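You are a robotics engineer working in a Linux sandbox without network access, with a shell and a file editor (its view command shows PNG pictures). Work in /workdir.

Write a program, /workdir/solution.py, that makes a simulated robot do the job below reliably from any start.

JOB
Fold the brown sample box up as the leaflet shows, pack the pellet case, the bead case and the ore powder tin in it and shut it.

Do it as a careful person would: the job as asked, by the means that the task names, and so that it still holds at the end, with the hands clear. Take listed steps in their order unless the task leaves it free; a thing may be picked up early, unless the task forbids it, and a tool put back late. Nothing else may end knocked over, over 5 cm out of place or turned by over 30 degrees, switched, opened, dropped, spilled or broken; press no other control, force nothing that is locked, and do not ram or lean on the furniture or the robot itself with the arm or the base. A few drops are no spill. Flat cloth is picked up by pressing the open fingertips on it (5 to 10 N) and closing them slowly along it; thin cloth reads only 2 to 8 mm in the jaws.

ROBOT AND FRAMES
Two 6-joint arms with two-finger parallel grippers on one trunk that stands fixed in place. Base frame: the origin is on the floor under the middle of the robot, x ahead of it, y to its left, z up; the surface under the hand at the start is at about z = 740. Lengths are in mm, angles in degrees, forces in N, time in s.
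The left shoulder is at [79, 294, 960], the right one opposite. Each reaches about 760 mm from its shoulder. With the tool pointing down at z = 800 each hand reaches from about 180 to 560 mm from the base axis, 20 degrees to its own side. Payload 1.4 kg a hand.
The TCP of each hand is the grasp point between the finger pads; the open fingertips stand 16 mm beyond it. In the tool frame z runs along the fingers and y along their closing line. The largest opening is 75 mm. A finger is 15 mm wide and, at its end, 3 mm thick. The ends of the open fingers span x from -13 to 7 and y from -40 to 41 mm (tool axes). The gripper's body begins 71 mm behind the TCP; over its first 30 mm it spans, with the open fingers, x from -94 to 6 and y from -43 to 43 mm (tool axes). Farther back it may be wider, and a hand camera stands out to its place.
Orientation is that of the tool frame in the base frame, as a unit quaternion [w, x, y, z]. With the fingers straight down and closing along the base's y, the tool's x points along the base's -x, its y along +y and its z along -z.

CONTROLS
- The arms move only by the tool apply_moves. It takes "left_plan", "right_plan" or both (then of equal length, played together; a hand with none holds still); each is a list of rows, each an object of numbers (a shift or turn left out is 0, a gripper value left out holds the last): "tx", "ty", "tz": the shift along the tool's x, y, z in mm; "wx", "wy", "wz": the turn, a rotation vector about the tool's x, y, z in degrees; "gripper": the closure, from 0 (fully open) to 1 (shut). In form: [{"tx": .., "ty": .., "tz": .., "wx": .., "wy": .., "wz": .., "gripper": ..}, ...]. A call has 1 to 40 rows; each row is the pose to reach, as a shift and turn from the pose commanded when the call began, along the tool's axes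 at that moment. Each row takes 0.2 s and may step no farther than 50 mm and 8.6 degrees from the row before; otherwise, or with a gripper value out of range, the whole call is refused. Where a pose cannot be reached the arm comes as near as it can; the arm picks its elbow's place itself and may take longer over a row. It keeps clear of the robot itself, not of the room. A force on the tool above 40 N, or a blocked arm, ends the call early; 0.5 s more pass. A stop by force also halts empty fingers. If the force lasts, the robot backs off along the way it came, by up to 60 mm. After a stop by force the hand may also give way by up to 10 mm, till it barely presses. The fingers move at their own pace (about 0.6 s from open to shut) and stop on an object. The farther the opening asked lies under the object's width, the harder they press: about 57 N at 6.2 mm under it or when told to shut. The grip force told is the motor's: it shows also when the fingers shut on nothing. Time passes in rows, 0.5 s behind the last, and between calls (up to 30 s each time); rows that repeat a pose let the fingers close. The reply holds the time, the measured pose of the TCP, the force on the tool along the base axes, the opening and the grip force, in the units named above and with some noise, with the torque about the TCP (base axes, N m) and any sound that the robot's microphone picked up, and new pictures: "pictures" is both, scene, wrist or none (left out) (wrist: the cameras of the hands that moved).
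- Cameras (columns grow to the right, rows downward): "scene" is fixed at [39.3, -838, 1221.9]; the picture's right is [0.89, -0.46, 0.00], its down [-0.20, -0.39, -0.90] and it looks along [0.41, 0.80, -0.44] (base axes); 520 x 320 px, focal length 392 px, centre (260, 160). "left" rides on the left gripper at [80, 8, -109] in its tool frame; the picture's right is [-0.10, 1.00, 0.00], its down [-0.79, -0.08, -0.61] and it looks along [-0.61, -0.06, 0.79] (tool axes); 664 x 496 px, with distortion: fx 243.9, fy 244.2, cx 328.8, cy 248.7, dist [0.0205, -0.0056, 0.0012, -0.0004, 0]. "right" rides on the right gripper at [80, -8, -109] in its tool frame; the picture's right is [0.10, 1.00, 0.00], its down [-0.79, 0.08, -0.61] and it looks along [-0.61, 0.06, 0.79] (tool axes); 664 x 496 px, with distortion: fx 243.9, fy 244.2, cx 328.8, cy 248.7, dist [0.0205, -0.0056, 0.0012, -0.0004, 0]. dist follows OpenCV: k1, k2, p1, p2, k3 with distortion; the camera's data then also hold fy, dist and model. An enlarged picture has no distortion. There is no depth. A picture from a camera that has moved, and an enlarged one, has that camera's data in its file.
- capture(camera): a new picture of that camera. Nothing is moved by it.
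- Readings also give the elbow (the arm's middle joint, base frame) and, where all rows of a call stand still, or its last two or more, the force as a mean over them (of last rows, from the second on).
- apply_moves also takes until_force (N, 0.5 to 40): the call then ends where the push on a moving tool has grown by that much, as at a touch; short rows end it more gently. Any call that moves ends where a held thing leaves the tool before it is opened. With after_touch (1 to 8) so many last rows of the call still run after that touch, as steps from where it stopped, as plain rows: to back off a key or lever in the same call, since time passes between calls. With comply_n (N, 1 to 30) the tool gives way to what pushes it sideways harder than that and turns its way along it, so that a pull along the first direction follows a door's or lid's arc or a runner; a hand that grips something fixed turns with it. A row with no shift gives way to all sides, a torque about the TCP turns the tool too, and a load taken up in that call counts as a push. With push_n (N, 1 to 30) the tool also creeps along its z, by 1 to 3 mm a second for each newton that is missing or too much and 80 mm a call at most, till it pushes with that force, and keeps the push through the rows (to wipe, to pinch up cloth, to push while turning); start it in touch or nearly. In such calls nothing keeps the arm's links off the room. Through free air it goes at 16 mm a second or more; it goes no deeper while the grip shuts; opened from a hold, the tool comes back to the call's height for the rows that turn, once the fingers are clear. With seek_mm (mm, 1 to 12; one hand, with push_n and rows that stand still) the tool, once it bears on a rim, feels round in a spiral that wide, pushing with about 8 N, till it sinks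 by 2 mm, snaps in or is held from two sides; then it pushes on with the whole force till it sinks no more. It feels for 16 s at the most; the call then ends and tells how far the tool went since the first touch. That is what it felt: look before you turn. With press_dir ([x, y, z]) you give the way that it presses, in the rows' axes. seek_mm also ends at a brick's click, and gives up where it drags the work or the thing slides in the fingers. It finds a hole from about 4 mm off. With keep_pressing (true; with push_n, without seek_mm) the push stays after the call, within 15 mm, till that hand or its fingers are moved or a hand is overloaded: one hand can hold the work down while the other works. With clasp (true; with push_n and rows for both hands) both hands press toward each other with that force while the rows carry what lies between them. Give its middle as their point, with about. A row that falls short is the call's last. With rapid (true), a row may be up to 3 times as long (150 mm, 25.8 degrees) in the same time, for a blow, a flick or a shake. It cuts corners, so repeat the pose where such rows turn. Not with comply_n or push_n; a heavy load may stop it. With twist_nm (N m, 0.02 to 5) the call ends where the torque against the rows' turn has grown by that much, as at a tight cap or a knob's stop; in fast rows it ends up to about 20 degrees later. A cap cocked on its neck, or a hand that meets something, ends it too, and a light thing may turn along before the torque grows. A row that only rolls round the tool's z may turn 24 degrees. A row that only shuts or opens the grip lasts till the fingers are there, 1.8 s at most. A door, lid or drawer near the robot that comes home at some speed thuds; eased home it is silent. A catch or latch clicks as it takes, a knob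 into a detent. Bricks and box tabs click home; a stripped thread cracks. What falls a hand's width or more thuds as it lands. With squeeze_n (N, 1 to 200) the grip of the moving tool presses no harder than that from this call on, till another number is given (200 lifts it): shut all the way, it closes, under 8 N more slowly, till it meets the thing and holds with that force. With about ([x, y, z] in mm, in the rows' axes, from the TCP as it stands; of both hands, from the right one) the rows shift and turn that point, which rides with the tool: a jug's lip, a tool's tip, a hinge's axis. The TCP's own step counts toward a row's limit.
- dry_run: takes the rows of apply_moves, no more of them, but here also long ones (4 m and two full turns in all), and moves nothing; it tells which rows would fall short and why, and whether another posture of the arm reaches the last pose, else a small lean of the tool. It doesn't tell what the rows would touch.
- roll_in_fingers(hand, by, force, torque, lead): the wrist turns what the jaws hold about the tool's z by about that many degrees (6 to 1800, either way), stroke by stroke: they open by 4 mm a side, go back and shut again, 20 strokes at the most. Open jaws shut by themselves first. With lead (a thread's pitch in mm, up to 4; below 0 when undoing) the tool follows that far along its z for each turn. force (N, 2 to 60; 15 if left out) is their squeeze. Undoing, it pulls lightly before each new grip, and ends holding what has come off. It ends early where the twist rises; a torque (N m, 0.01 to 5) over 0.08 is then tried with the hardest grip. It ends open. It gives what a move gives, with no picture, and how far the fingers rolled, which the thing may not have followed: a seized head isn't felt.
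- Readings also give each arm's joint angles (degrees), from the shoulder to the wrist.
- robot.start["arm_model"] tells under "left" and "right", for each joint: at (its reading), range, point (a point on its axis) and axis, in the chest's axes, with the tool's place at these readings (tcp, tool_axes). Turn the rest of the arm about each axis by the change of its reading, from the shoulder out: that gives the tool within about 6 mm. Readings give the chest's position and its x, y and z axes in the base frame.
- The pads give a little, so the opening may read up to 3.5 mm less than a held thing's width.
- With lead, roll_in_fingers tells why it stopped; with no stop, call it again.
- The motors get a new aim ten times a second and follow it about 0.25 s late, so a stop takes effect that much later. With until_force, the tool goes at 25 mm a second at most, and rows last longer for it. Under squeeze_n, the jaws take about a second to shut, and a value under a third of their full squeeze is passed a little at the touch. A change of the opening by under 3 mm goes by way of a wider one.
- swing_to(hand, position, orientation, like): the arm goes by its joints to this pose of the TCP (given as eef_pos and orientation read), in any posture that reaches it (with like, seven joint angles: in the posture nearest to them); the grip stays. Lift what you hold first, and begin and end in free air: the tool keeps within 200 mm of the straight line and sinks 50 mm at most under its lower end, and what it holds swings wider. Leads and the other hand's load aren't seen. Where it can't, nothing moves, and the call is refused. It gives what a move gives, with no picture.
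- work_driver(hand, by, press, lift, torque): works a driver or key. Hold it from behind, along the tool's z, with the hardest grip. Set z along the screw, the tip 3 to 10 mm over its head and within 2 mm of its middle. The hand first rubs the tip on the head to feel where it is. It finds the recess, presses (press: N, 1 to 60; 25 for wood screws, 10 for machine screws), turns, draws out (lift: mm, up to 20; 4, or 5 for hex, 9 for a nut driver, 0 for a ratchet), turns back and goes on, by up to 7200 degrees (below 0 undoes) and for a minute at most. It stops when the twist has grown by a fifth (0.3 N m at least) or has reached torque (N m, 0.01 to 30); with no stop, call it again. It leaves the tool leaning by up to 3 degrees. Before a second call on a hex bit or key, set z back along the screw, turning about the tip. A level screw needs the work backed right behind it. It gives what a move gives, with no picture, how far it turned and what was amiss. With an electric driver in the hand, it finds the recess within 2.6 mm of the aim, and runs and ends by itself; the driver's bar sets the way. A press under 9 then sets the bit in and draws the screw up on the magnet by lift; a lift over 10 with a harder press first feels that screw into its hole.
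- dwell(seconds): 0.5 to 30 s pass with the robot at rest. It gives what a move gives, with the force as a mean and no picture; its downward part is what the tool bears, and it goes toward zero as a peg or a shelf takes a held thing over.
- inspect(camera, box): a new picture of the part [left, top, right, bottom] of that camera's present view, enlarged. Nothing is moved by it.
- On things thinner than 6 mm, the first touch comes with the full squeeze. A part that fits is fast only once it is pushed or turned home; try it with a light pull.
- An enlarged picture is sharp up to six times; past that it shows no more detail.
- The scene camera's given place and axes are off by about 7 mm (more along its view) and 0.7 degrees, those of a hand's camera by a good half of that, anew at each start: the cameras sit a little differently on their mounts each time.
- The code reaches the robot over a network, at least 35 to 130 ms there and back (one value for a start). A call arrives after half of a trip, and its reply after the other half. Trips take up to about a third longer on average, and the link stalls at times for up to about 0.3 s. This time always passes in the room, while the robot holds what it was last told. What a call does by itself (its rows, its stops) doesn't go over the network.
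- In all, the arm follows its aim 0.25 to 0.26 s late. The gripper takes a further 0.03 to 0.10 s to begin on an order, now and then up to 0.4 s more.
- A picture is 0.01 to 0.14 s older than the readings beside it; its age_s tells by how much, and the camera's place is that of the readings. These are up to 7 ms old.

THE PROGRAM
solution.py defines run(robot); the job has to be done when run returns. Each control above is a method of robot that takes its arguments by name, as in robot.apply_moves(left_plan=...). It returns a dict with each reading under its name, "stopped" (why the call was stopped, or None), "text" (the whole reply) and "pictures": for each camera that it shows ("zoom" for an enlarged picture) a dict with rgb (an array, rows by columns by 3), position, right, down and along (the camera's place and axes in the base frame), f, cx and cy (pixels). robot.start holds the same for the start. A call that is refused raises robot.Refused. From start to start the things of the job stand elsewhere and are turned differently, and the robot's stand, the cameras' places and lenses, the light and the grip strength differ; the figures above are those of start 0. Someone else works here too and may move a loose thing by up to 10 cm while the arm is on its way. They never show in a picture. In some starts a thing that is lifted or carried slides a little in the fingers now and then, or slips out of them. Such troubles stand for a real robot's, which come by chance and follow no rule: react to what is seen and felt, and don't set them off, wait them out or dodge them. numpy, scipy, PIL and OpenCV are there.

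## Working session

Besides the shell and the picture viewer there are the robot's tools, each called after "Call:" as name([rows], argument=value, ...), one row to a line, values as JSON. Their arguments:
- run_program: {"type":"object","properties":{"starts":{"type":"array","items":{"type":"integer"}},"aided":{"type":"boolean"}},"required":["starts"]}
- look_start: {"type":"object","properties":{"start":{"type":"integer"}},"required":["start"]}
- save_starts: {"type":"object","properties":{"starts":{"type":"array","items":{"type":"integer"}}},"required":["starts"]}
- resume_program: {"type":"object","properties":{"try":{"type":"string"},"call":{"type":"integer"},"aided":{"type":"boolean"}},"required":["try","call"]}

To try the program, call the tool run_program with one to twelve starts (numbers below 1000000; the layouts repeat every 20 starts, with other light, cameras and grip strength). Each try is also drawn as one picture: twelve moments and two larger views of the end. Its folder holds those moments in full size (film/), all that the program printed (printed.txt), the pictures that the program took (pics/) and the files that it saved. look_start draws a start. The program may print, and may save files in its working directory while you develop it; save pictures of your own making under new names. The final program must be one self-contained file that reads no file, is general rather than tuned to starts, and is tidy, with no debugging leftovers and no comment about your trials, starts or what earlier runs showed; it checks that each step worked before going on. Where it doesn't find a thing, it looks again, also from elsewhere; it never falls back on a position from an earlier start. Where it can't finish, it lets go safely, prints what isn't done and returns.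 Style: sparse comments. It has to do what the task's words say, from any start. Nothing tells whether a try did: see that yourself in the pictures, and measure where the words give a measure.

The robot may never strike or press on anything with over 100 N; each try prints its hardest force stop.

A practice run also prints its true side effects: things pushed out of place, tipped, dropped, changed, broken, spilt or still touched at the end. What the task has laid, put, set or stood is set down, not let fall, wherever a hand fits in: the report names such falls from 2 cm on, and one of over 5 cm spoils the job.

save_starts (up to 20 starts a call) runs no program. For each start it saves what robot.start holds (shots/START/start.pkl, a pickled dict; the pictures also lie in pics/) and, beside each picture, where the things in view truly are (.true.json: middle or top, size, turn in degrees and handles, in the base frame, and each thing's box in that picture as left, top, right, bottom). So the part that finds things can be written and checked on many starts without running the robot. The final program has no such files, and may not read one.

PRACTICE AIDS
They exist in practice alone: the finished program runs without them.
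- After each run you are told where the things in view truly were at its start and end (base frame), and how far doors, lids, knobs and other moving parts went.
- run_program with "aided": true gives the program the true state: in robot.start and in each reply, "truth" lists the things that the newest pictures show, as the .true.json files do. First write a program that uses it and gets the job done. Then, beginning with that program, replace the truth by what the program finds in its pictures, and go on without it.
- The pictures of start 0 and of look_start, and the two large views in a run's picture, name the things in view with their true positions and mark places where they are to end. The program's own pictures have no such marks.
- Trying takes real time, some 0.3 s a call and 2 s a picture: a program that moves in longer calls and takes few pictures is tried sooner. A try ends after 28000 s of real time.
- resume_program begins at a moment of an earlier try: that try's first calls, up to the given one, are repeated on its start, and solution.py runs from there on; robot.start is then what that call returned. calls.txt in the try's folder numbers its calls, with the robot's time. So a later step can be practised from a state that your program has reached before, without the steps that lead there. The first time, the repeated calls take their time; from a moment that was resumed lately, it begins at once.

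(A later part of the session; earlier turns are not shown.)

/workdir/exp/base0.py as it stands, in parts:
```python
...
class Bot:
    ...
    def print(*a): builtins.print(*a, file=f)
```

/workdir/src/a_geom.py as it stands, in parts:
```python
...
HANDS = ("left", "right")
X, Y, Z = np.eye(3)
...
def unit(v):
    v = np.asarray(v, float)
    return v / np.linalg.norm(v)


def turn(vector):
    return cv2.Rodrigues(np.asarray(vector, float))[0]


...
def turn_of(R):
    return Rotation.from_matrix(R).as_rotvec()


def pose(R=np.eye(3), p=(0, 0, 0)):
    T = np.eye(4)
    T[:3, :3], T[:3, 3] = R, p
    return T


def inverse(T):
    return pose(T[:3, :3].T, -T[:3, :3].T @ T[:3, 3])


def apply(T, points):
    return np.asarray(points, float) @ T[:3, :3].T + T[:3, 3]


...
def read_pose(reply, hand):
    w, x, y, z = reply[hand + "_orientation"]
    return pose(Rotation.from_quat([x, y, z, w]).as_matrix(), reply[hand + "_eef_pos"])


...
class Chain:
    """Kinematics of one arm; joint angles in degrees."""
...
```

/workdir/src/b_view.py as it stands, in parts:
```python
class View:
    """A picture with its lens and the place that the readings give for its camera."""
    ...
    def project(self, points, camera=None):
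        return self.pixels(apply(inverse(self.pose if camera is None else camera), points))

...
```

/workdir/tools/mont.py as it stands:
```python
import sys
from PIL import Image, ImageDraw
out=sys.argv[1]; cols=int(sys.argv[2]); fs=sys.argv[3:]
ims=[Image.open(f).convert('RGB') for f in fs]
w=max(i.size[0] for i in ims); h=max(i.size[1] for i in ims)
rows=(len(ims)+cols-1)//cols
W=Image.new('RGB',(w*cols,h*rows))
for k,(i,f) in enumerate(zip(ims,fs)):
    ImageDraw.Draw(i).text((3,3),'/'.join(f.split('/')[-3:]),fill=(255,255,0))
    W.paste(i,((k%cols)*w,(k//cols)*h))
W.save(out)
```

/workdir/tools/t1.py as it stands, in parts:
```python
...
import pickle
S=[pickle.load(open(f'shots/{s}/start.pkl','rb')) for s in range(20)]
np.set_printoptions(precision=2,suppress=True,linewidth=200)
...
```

```bash
cd /workdir; grep -v 'joints allow a turn about the tool.s z of: \[[-0-9., ]*\]"\]$' runs/004*/out.txt | cut -d' ' -f1- | sed 's/ q \[.*//' | tail -52; python3 tools/mont.py pics/m.png 3 runs/004*/pics/*zoom.png
```

```text
#36 (-2, 0, 0) r t 48.8 p [ 382.1 -202.1  796.2] err [ 0.1 -2.1 -3.8] [-0.6  0.9  0.1] F [2.3, 0.3, -0.8] w 0.0
#37 (-2, 0, 0) r t 49.5 p [ 380.  -202.9  795.7] err [ 0.  -2.9 -4.3] [-0.6  0.9  0.1] F [3.0, 0.7, -0.7] w 0.0
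#38 (0, 0, 2) r t 50.3 p [ 380.1 -202.6  797.9] err [ 0.1 -2.6 -4.1] [-0.6  0.7  0.2] F [0.0, 0.4, -0.3] w 0.0
#39 (0, 0, 2) r t 51.1 p [ 380.4 -202.6  798.6] err [ 0.4 -2.6 -5.4] [-0.6  0.6  0.2] F [2.4, 1.0, -0.2] w 0.0
#40 (0, 0, 2) r t 51.9 p [ 380.4 -202.5  799.8] err [ 0.4 -2.5 -6.2] [-0.6  0.6  0.2] F [2.6, -0.7, -1.6] w 0.0
#41 (0, 0, 2) r t 52.6 p [ 379.8 -202.8  801.9] err [-0.2 -2.8 -6.1] [-0.6  0.6  0.2] F [1.9, 0.2, -1.2] w 0.0
#42 (0, 0, 2) r t 53.4 p [ 379.  -203.   804.3] err [-1.  -3.  -5.7] [-0.6  0.6  0.2] F [1.4, 0.3, -1.9] w 0.0
#43 (0, 0, 2) r t 54.2 p [ 377.8 -203.4  805.4] err [-2.2 -3.4 -6.6] [-0.6  0.9  0.2] F [0.2, 0.1, -0.9] w 0.0
#44 (0, 0, 2) r t 55.0 p [ 377.4 -203.5  806.6] err [-2.6 -3.5 -7.4] [-0.7  1.   0.2] F [0.4, -0.3, -1.1] w 0.0
#45 (0, 0, -2) r t 55.8 p [ 377.8 -203.3  806.5] err [-2.2 -3.3 -5.5] [-0.6  0.9  0.2] F [-0.3, -0.4, -2.1] w 0.0
#46 (0, 0, -2) r t 56.5 p [ 377.9 -203.2  806.4] err [-2.1 -3.2 -3.6] [-0.6  0.9  0.2] F [-0.6, -1.0, -0.8] w 0.0
#47 (0, 0, -2) r t 57.3 p [ 379.2 -202.8  806.3] err [-0.8 -2.8 -1.7] [-0.6  0.6  0.2] F [0.6, 0.7, 0.2] w 0.0
#48 (0, 0, -2) r t 58.1 p [ 380.1 -202.9  805.9] err [ 0.1 -2.9 -0.1] [-0.4  0.4  0. ] F [0.0, -0.5, 0.8] w 0.0
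#49 (0, 0, -2) r t 58.8 p [ 381.1 -201.9  805.6] err [ 1.1 -1.9  1.6] [-0.4  0.1  0. ] F [-0.1, -1.4, 1.1] w 0.0
#50 (0, 0, -2) r t 59.6 p [ 382.6 -201.4  805.1] err [ 2.6 -1.4  3.1] [-0.2 -0.3  0.1] F [0.6, 0.1, -0.3] w 0.0
#51 (0, 0, -2) r t 60.4 p [ 382.5 -201.6  804.3] err [ 2.5 -1.6  4.3] [-0.2 -0.3  0.1] F [-0.3, -0.1, 0.6] w 0.0
#52 z770 r t 62.4 p [ 383.6 -200.8  775.9] err [ 3.6 -0.8  5.9] [-0.3 -0.5  0.1] F [-0.4, 0.5, 0.4] w 0.0
#53 z760 r t 63.5 p [ 383.5 -200.6  765.8] err [ 3.5 -0.6  5.8] [-0.3 -0.5  0.1] F [0.9, -0.4, 1.3] w 0.0
#54 z755 r t 64.5 p [ 383.4 -200.5  760.3] err [ 3.4 -0.5  5.3] [-0.3 -0.5  0.1] F [-0.3, -0.4, 1.6] w 0.0
#55 z750 r t 65.5 p [ 383.7 -200.7  759.1] err [ 3.7 -0.7  9.1] [-0.2 -0.6  0. ] F [1.3, -0.6, 3.3] w 0.0
#56 z745 r t 66.5 p [ 383.6 -200.6  758.9] err [ 3.6 -0.6 13.9] [-0.2 -0.6  0. ] F [-0.1, -1.0, 8.0] w 0.0
#57 z740 r t 67.4 p [ 383.6 -200.6  758.6] err [ 3.6 -0.6 18.6] [-0.2 -0.6  0. ] F [-1.6, -0.9, 10.4] w 0.0
#58 z735 r t 68.4 p [ 383.5 -201.   758.3] err [ 3.5 -1.  23.3] [-0.3 -0.5  0. ] F [-3.7, -0.7, 12.8] w 0.0
#59 z730 r t 69.4 p [ 383.5 -200.9  758.1] err [ 3.5 -0.9 28.1] [-0.3 -0.4  0. ] F [-2.3, -0.9, 17.5] w 0.0
#60 y-195 r t 70.8 p [ 383.4 -199.8  758.6] err [ 3.4 -4.8 18.6] [-0.5 -0.6  0.1] F [-1.1, -2.2, 10.0] w 0.0
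#61 y-190 r t 71.7 p [ 383.7 -199.2  758.6] err [ 3.7 -9.2 18.6] [-1.2 -0.3  0. ] F [-1.9, -2.5, 10.4] w 0.0
#62 y-180 r t 72.9 p [ 383.7 -197.9  758.9] err [  3.7 -17.9  18.9] [-3.4 -0.4  0.3] F [-1.6, -5.1, 10.1] w 0.0
#63 y-170 r t 74.1 p [ 383.1 -189.1  759. ] err [  3.1 -19.1  19. ] [-4.  -0.4  0.3] F [-1.3, -4.4, 9.0] w 0.0
#64 y-160 r t 75.2 p [ 382.6 -179.2  759.3] err [  2.6 -19.2  19.3] [-3.8 -0.3  0.3] F [-1.6, -4.4, 9.6] w 0.0
    box [385.0, -70.0, 741.0] -174.0 0 {}
#65  r t 76.5 p [ 378.7 -162.9  794.6] err [-1.3 -2.9 -5.4] [-1.   0.5  0.3] F [-0.6, -0.4, -1.3] w 0.0
#66  r t 80.3 p [ 400.2 -519.4  801.8] err [0.2 0.6 1.8] [-0.6 -0.3  0.5] F [-5.7, 3.6, 0.6] w 0.0
#67 z770 r t 82.3 p [ 403.1 -521.9  777.5] err [ 3.1 -1.9  7.5] [-0.5 -0.5  0.3] F [0.9, -1.7, 0.0] w 0.0
#68 z755 r t 83.6 p [ 403.4 -522.   761.9] err [ 3.4 -2.   6.9] [-0.5 -0.5  0.3] F [0.6, 0.6, 1.9] w 0.0
#69 z745 r t 84.8 p [ 403.4 -522.   756.7] err [ 3.4 -2.  11.7] [-0.5 -0.5  0.3] F [0.7, -0.5, 4.6] w 0.0
#70 z735 r t 86.0 p [ 403.1 -522.4  756.2] err [ 3.1 -2.4 21.2] [-0.5 -0.5  0.3] F [-1.3, 1.5, 8.6] w 0.0
#71 z725 r t 87.2 p [ 403.3 -522.5  755.7] err [ 3.3 -2.5 30.7] [-0.5 -0.5  0.3] F [-3.0, 2.0, 11.6] w 0.0
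#72 x5 r t 88.1 p [ 403.3 -522.1  755.8] err [ 7.6 -4.6 30.8] [-0.8 -0.7  0.5] F [2.3, -1.1, 13.3] w 0.0
[0.05, 0.1, 0.05]
#73 x10 r t 89.1 p [ 402.7 -521.7  756.1] err [11.2 -6.7 31.1] [-1.3 -1.7  0.5] F [2.4, -0.8, 14.2] w 0.0
[0.05, 0.08, 0.0]
#74 x15 r t 90.1 p [ 402.3 -521.6  756.1] err [15.1 -9.1 31.1] [-1.8 -2.4  0.3] F [1.4, -1.8, 13.7] w 0.0
[0.02, 0.1, 0.04]
#75 x20 r t 91.0 p [ 401.8 -521.6  755.9] err [ 18.8 -11.6  30.9] [-2.3 -3.2  0.3] F [1.4, -1.9, 14.1] w 0.0
[0.03, 0.05, 0.04]
#76 x30 r t 92.2 p [ 401.  -521.3  755.6] err [ 26.5 -16.3  30.6] [-3.3 -4.7  0.3] F [3.9, -2.1, 14.2] w 0.0
[0.05, 0.07, 0.04]
#77 x40 r t 93.4 p [ 400.1 -520.7  755.7] err [ 34.1 -20.7  30.7] [-4.3 -6.4  0.3] F [3.6, -0.9, 13.0] w 0.0
[-0.02, 0.02, 0.03]
#78 x50 r t 94.6 p [ 398.9 -520.   755.8] err [ 41.4 -25.   30.8] [-5.3 -7.8  0.2] F [3.7, -1.4, 13.7] w 0.0
[-0.01, -0.03, 0.05]
#79  r t 96.0 p [ 376.9 -505.   792.3] err [-3.1  5.  -7.7] [0.5 1.2 0.3] F [-2.9, 2.7, -1.2] w 0.0
```

View /workdir/pics/m.png

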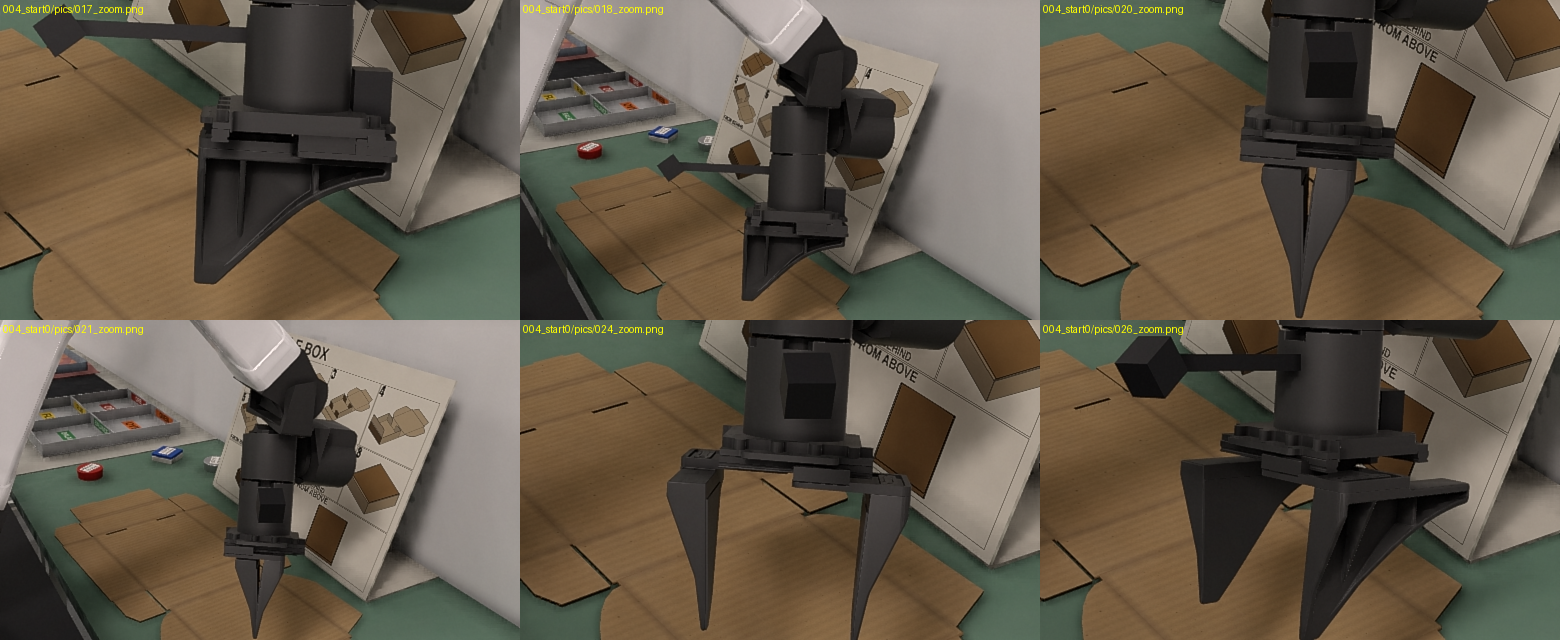

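```bash
cd /workdir
cat > tools/t5.py <<'E'
for f in ['src/a_geom.py','src/b_view.py','exp/base0.py']: exec(open(f).read())
L=pickle.load(open('runs/004_start0/log.pkl','rb'))
out=[]
for l in L:
    if l['tag']!='fing': continue
    for h,p in l['r']['pictures'].items():
        v=View(p); w=l['r'][h+'_width']; T=read_pose(l['r'],h)
        x0,y0,s=235,195,3
        im=cv2.resize(v.rgb[y0:y0+130,x0:x0+190],None,fx=s,fy=s,interpolation=cv2.INTER_CUBIC)
        im=(255*(im/255.)**0.6).astype(np.uint8)
        for sg in (-1,1):
            for P in ([(6,0,-50),(6,0,16),(-4,0,16),(-45,0,-38)],[(6,20,-50),(6,3,16),(6,0,16)]):
                P=np.array(P,float); P[:,1]=sg*(P[:,1]+w/2)
                px=(v.project(apply(T,P))-(x0,y0)+0.5)*s-0.5
                cv2.polylines(im,[np.round(px).astype(np.int32)],False,(0,255,255),1)
        print(h,w); out.append(im)
cv2.imwrite('pics/m.png',np.vstack([np.hstack([out[0],out[1],out[3]]),np.hstack([out[4],out[5],out[7]])])[...,::-1])
# side views
out=[]
for k,l in enumerate([l for l in L if l['tag']=='zoom']):
    if k not in (0,2): continue
    v=View(l['r']['pictures']['zoom']); T=read_pose(l['last'],'right')
    a,z=np.meshgrid(np.arange(-110,110,1/3),np.arange(-130,40,1/3))
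    P=np.stack([a,a*0,z],-1) if k==0 else np.stack([a*0+6,a,z],-1)
    px=v.project(apply(T,P)).astype(np.float32)
    im=cv2.remap(v.rgb,px[...,0],px[...,1],cv2.INTER_CUBIC); im=(255*(im/255.)**0.6).astype(np.uint8)
    im[::30,::3]=(0,255,255); im[::3,::30]=(0,255,255); im[390,:]=(255,0,0); im[:,330]=(255,0,0)
    out.append(im)
cv2.imwrite('pics/m2.png',np.hstack(out)[...,::-1])
E
python3 tools/t5.py
```

```text
left 74.9
left 37.9
left 7.9
left 0.0
right 74.9
right 37.9
right 7.9
right 0.0
```

View /workdir/pics/m.png

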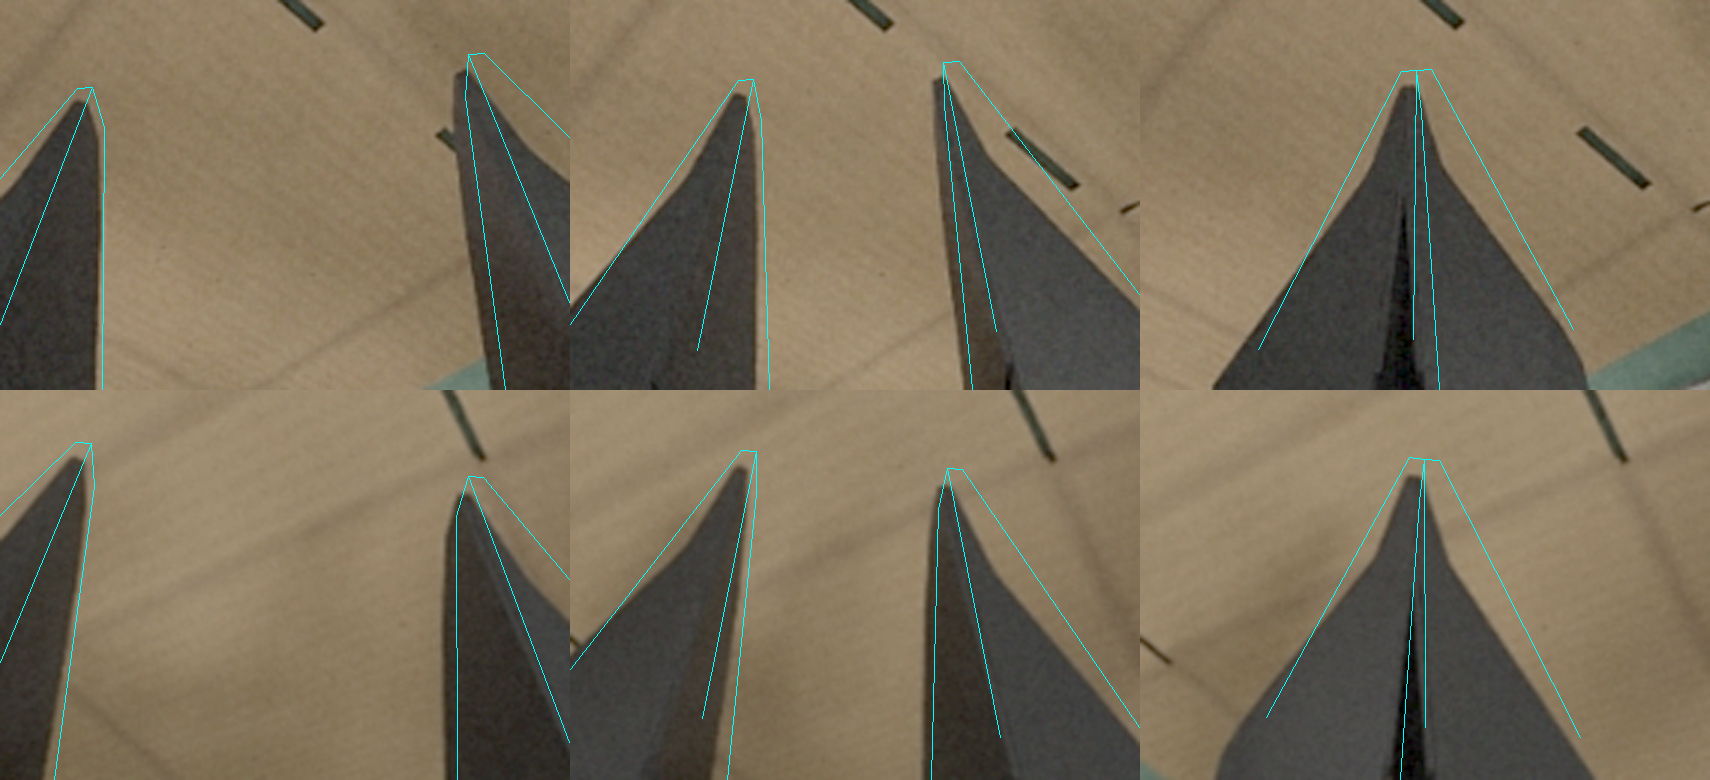

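View /workdir/pics/m2.png

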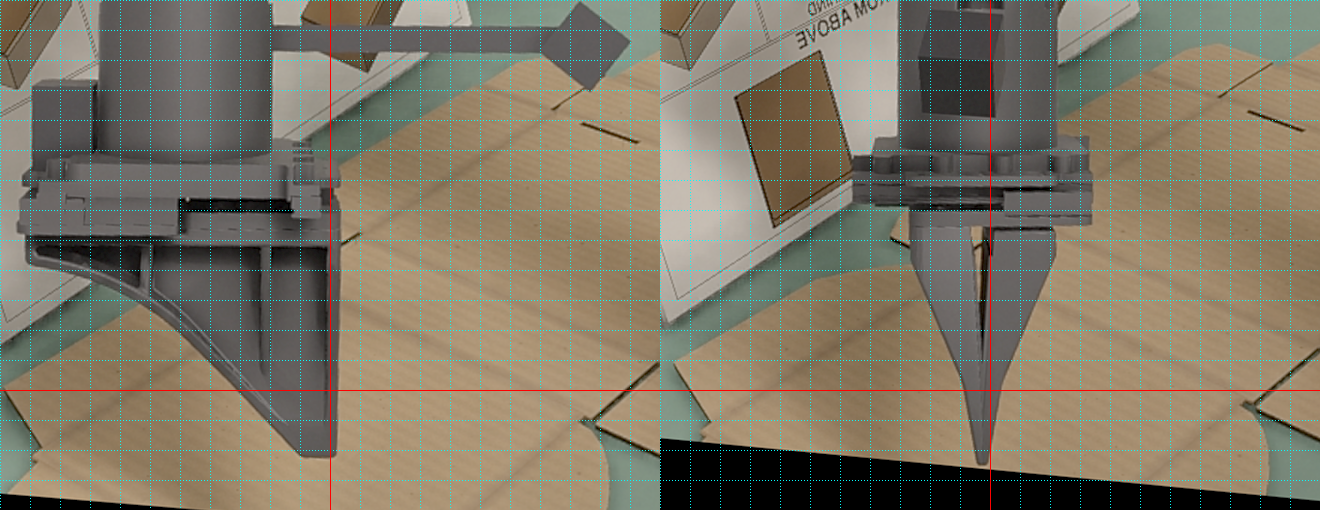

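```bash
cd /workdir; cat > tools/t6.py <<'E'
for f in ['src/a_geom.py','src/b_view.py','exp/base0.py']: exec(open(f).read())
np.set_printoptions(precision=2)
from scipy.sparse import lil_matrix
L=pickle.load(open('runs/004_start0/log.pkl','rb'))
V=[];M0={h:[] for h in HANDS}
for s in range(20):
    st=pickle.load(open(f'shots/{s}/start.pkl','rb'))
    for k,h in enumerate(HANDS):
        v=View(st['pictures'][h]); V.append((2*s+k,h,v,st[h+'_width'])); M0[h].append(inverse(Chain(st,h).tool)@v.pose)
for h in HANDS:
    M0[h]=pose(Rotation.from_matrix([m[:3,:3] for m in M0[h]]).mean().as_matrix(),np.mean([m[:3,3] for m in M0[h]],0)); print(h,M0[h][:3,3],np.degrees(turn_of(M0[h][:3,:3])))
for l in L:
    if l['tag']=='fing':
        for h,p in l['r']['pictures'].items(): V.append((HANDS.index(h),h,View(p),l['r'][h+'_width']))
def dp(x): return pose(turn(np.radians(x[3:])),x[:3])
S0=np.array([(6,24,-51),(6,6.5,-10),(5.5,1.8,15.5),(5.5,0,15.5),(-5,0,16),(-48,2,-31)],float)
sig=np.array([(1,3,.1),(1,2,2),(.3,1,.3),(.3,.3,.3),(2,.3,.3),(3,3,.1)])
def pts(S,w):
    P=[];D=[];sd=[]
    for sg in (-1,1):
        Q=(S+(0,w/2,0))*(1,sg,1)
        for i,ts in ((0,np.linspace(.15,.92,14)),(1,np.linspace(.1,.9,10)),(2,[.5]*3),(3,np.linspace(.3,.7,3)),(4,np.linspace(.1,.9,10))):
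            if i>2 and w<60: continue
            for t in ts: P.append(Q[i]+t*(Q[i+1]-Q[i])); D.append(unit(Q[i+1]-Q[i])*sg)
    return np.array(P),np.array(D)
def measure(v,C,S,w,rng):
    P,D=pts(S,w)
    p=v.project(P,C); t=v.project(P+D,C)-p; t/=np.linalg.norm(t,axis=1)[:,None]
    n=np.c_[-t[:,1],t[:,0]]
    s=np.arange(-rng-4,rng+4.01,0.25); q=(p[:,None]+n[:,None]*s[None,:,None]).astype(np.float32)
    sg=cv2.remap(v.rgb.astype(np.float32).mean(2),q[...,0],q[...,1],cv2.INTER_LINEAR)
    g=ndimage.gaussian_filter1d(sg,3,axis=1,order=1); k=g[:,16:-16].argmax(1)+16; r=np.arange(len(P))
    return p+n*s[k][:,None],n,(g[r,k]>1.5)&(sg[r,k-8]<70)
Xs=np.zeros((40,6)); S=S0.copy()
for rng in (10,5,3,2):
    Ms=[measure(v,M0[h]@dp(Xs[i]),S,w,rng) for i,h,v,w in V]
    def F(x):
        Sx=x[:18].reshape(6,3); Y=x[18:].reshape(40,6); o=[]; cache={}
        for (i,h,v,w),(m,n,ok) in zip(V,Ms):
            if w not in cache: cache[w]=pts(Sx,w)[0]
            o.append((((v.project(cache[w],M0[h]@dp(Y[i]))-m)*n).sum(1)*ok)/0.3)
        return np.r_[np.concatenate(o),((Sx-S0)/sig).ravel(),(Y/[2,2,2,.25,.25,.25]).ravel()]
    x=np.r_[S.ravel(),Xs.ravel()]; sp=lil_matrix((len(F(x)),258),dtype=int); sp[:,:18]=1; a=0
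    for (i,h,v,w),M in zip(V,Ms): sp[a:a+len(M[0]),18+6*i:24+6*i]=1; a+=len(M[0])
    for j in range(258): sp[a+j,j]=1
    r=least_squares(F,x,loss='soft_l1',f_scale=2,jac_sparsity=sp,max_nfev=25,x_scale='jac'); S=r.x[:18].reshape(6,3); Xs=r.x[18:].reshape(40,6)
    print(rng,np.median(abs(r.fun[:a]))*0.3,np.mean([m[2].mean() for m in Ms]))
print(S); print(Xs[:2]); print(Xs.mean(0),Xs.std(0))
E
time python3 tools/t6.py
```

```text
left [  79.98    7.84 -109.32] [-28.45 -31.38  91.78]
right [  80.21   -7.86 -109.74] [-30.57 -27.73  81.11]
10 0.1601111805440092 0.9163773148148149
5 0.11684401079549242 0.9774787808641975
3 0.07958196868263244 0.978125
2 0.04423092637743975 0.9757812500000002
[[  6.81  22.82 -51.  ]
 [  6.37   6.99 -12.17]
 [  6.08   2.35  15.19]
 [  5.26  -0.04  15.61]
 [ -6.79  -0.44  14.52]
 [-46.21   1.57 -31.  ]]
[[ 1.64 -1.73 -3.41  0.15  0.19 -0.38]
 [ 1.97 -1.84 -0.96  0.21  0.09 -0.43]]
[-0.03 -0.37  1.86  0.01  0.02 -0.02] [2.2  2.16 4.32 0.23 0.24 0.27]
real	0m13.859s
user	0m13.813s
sys	0m0.118s
```

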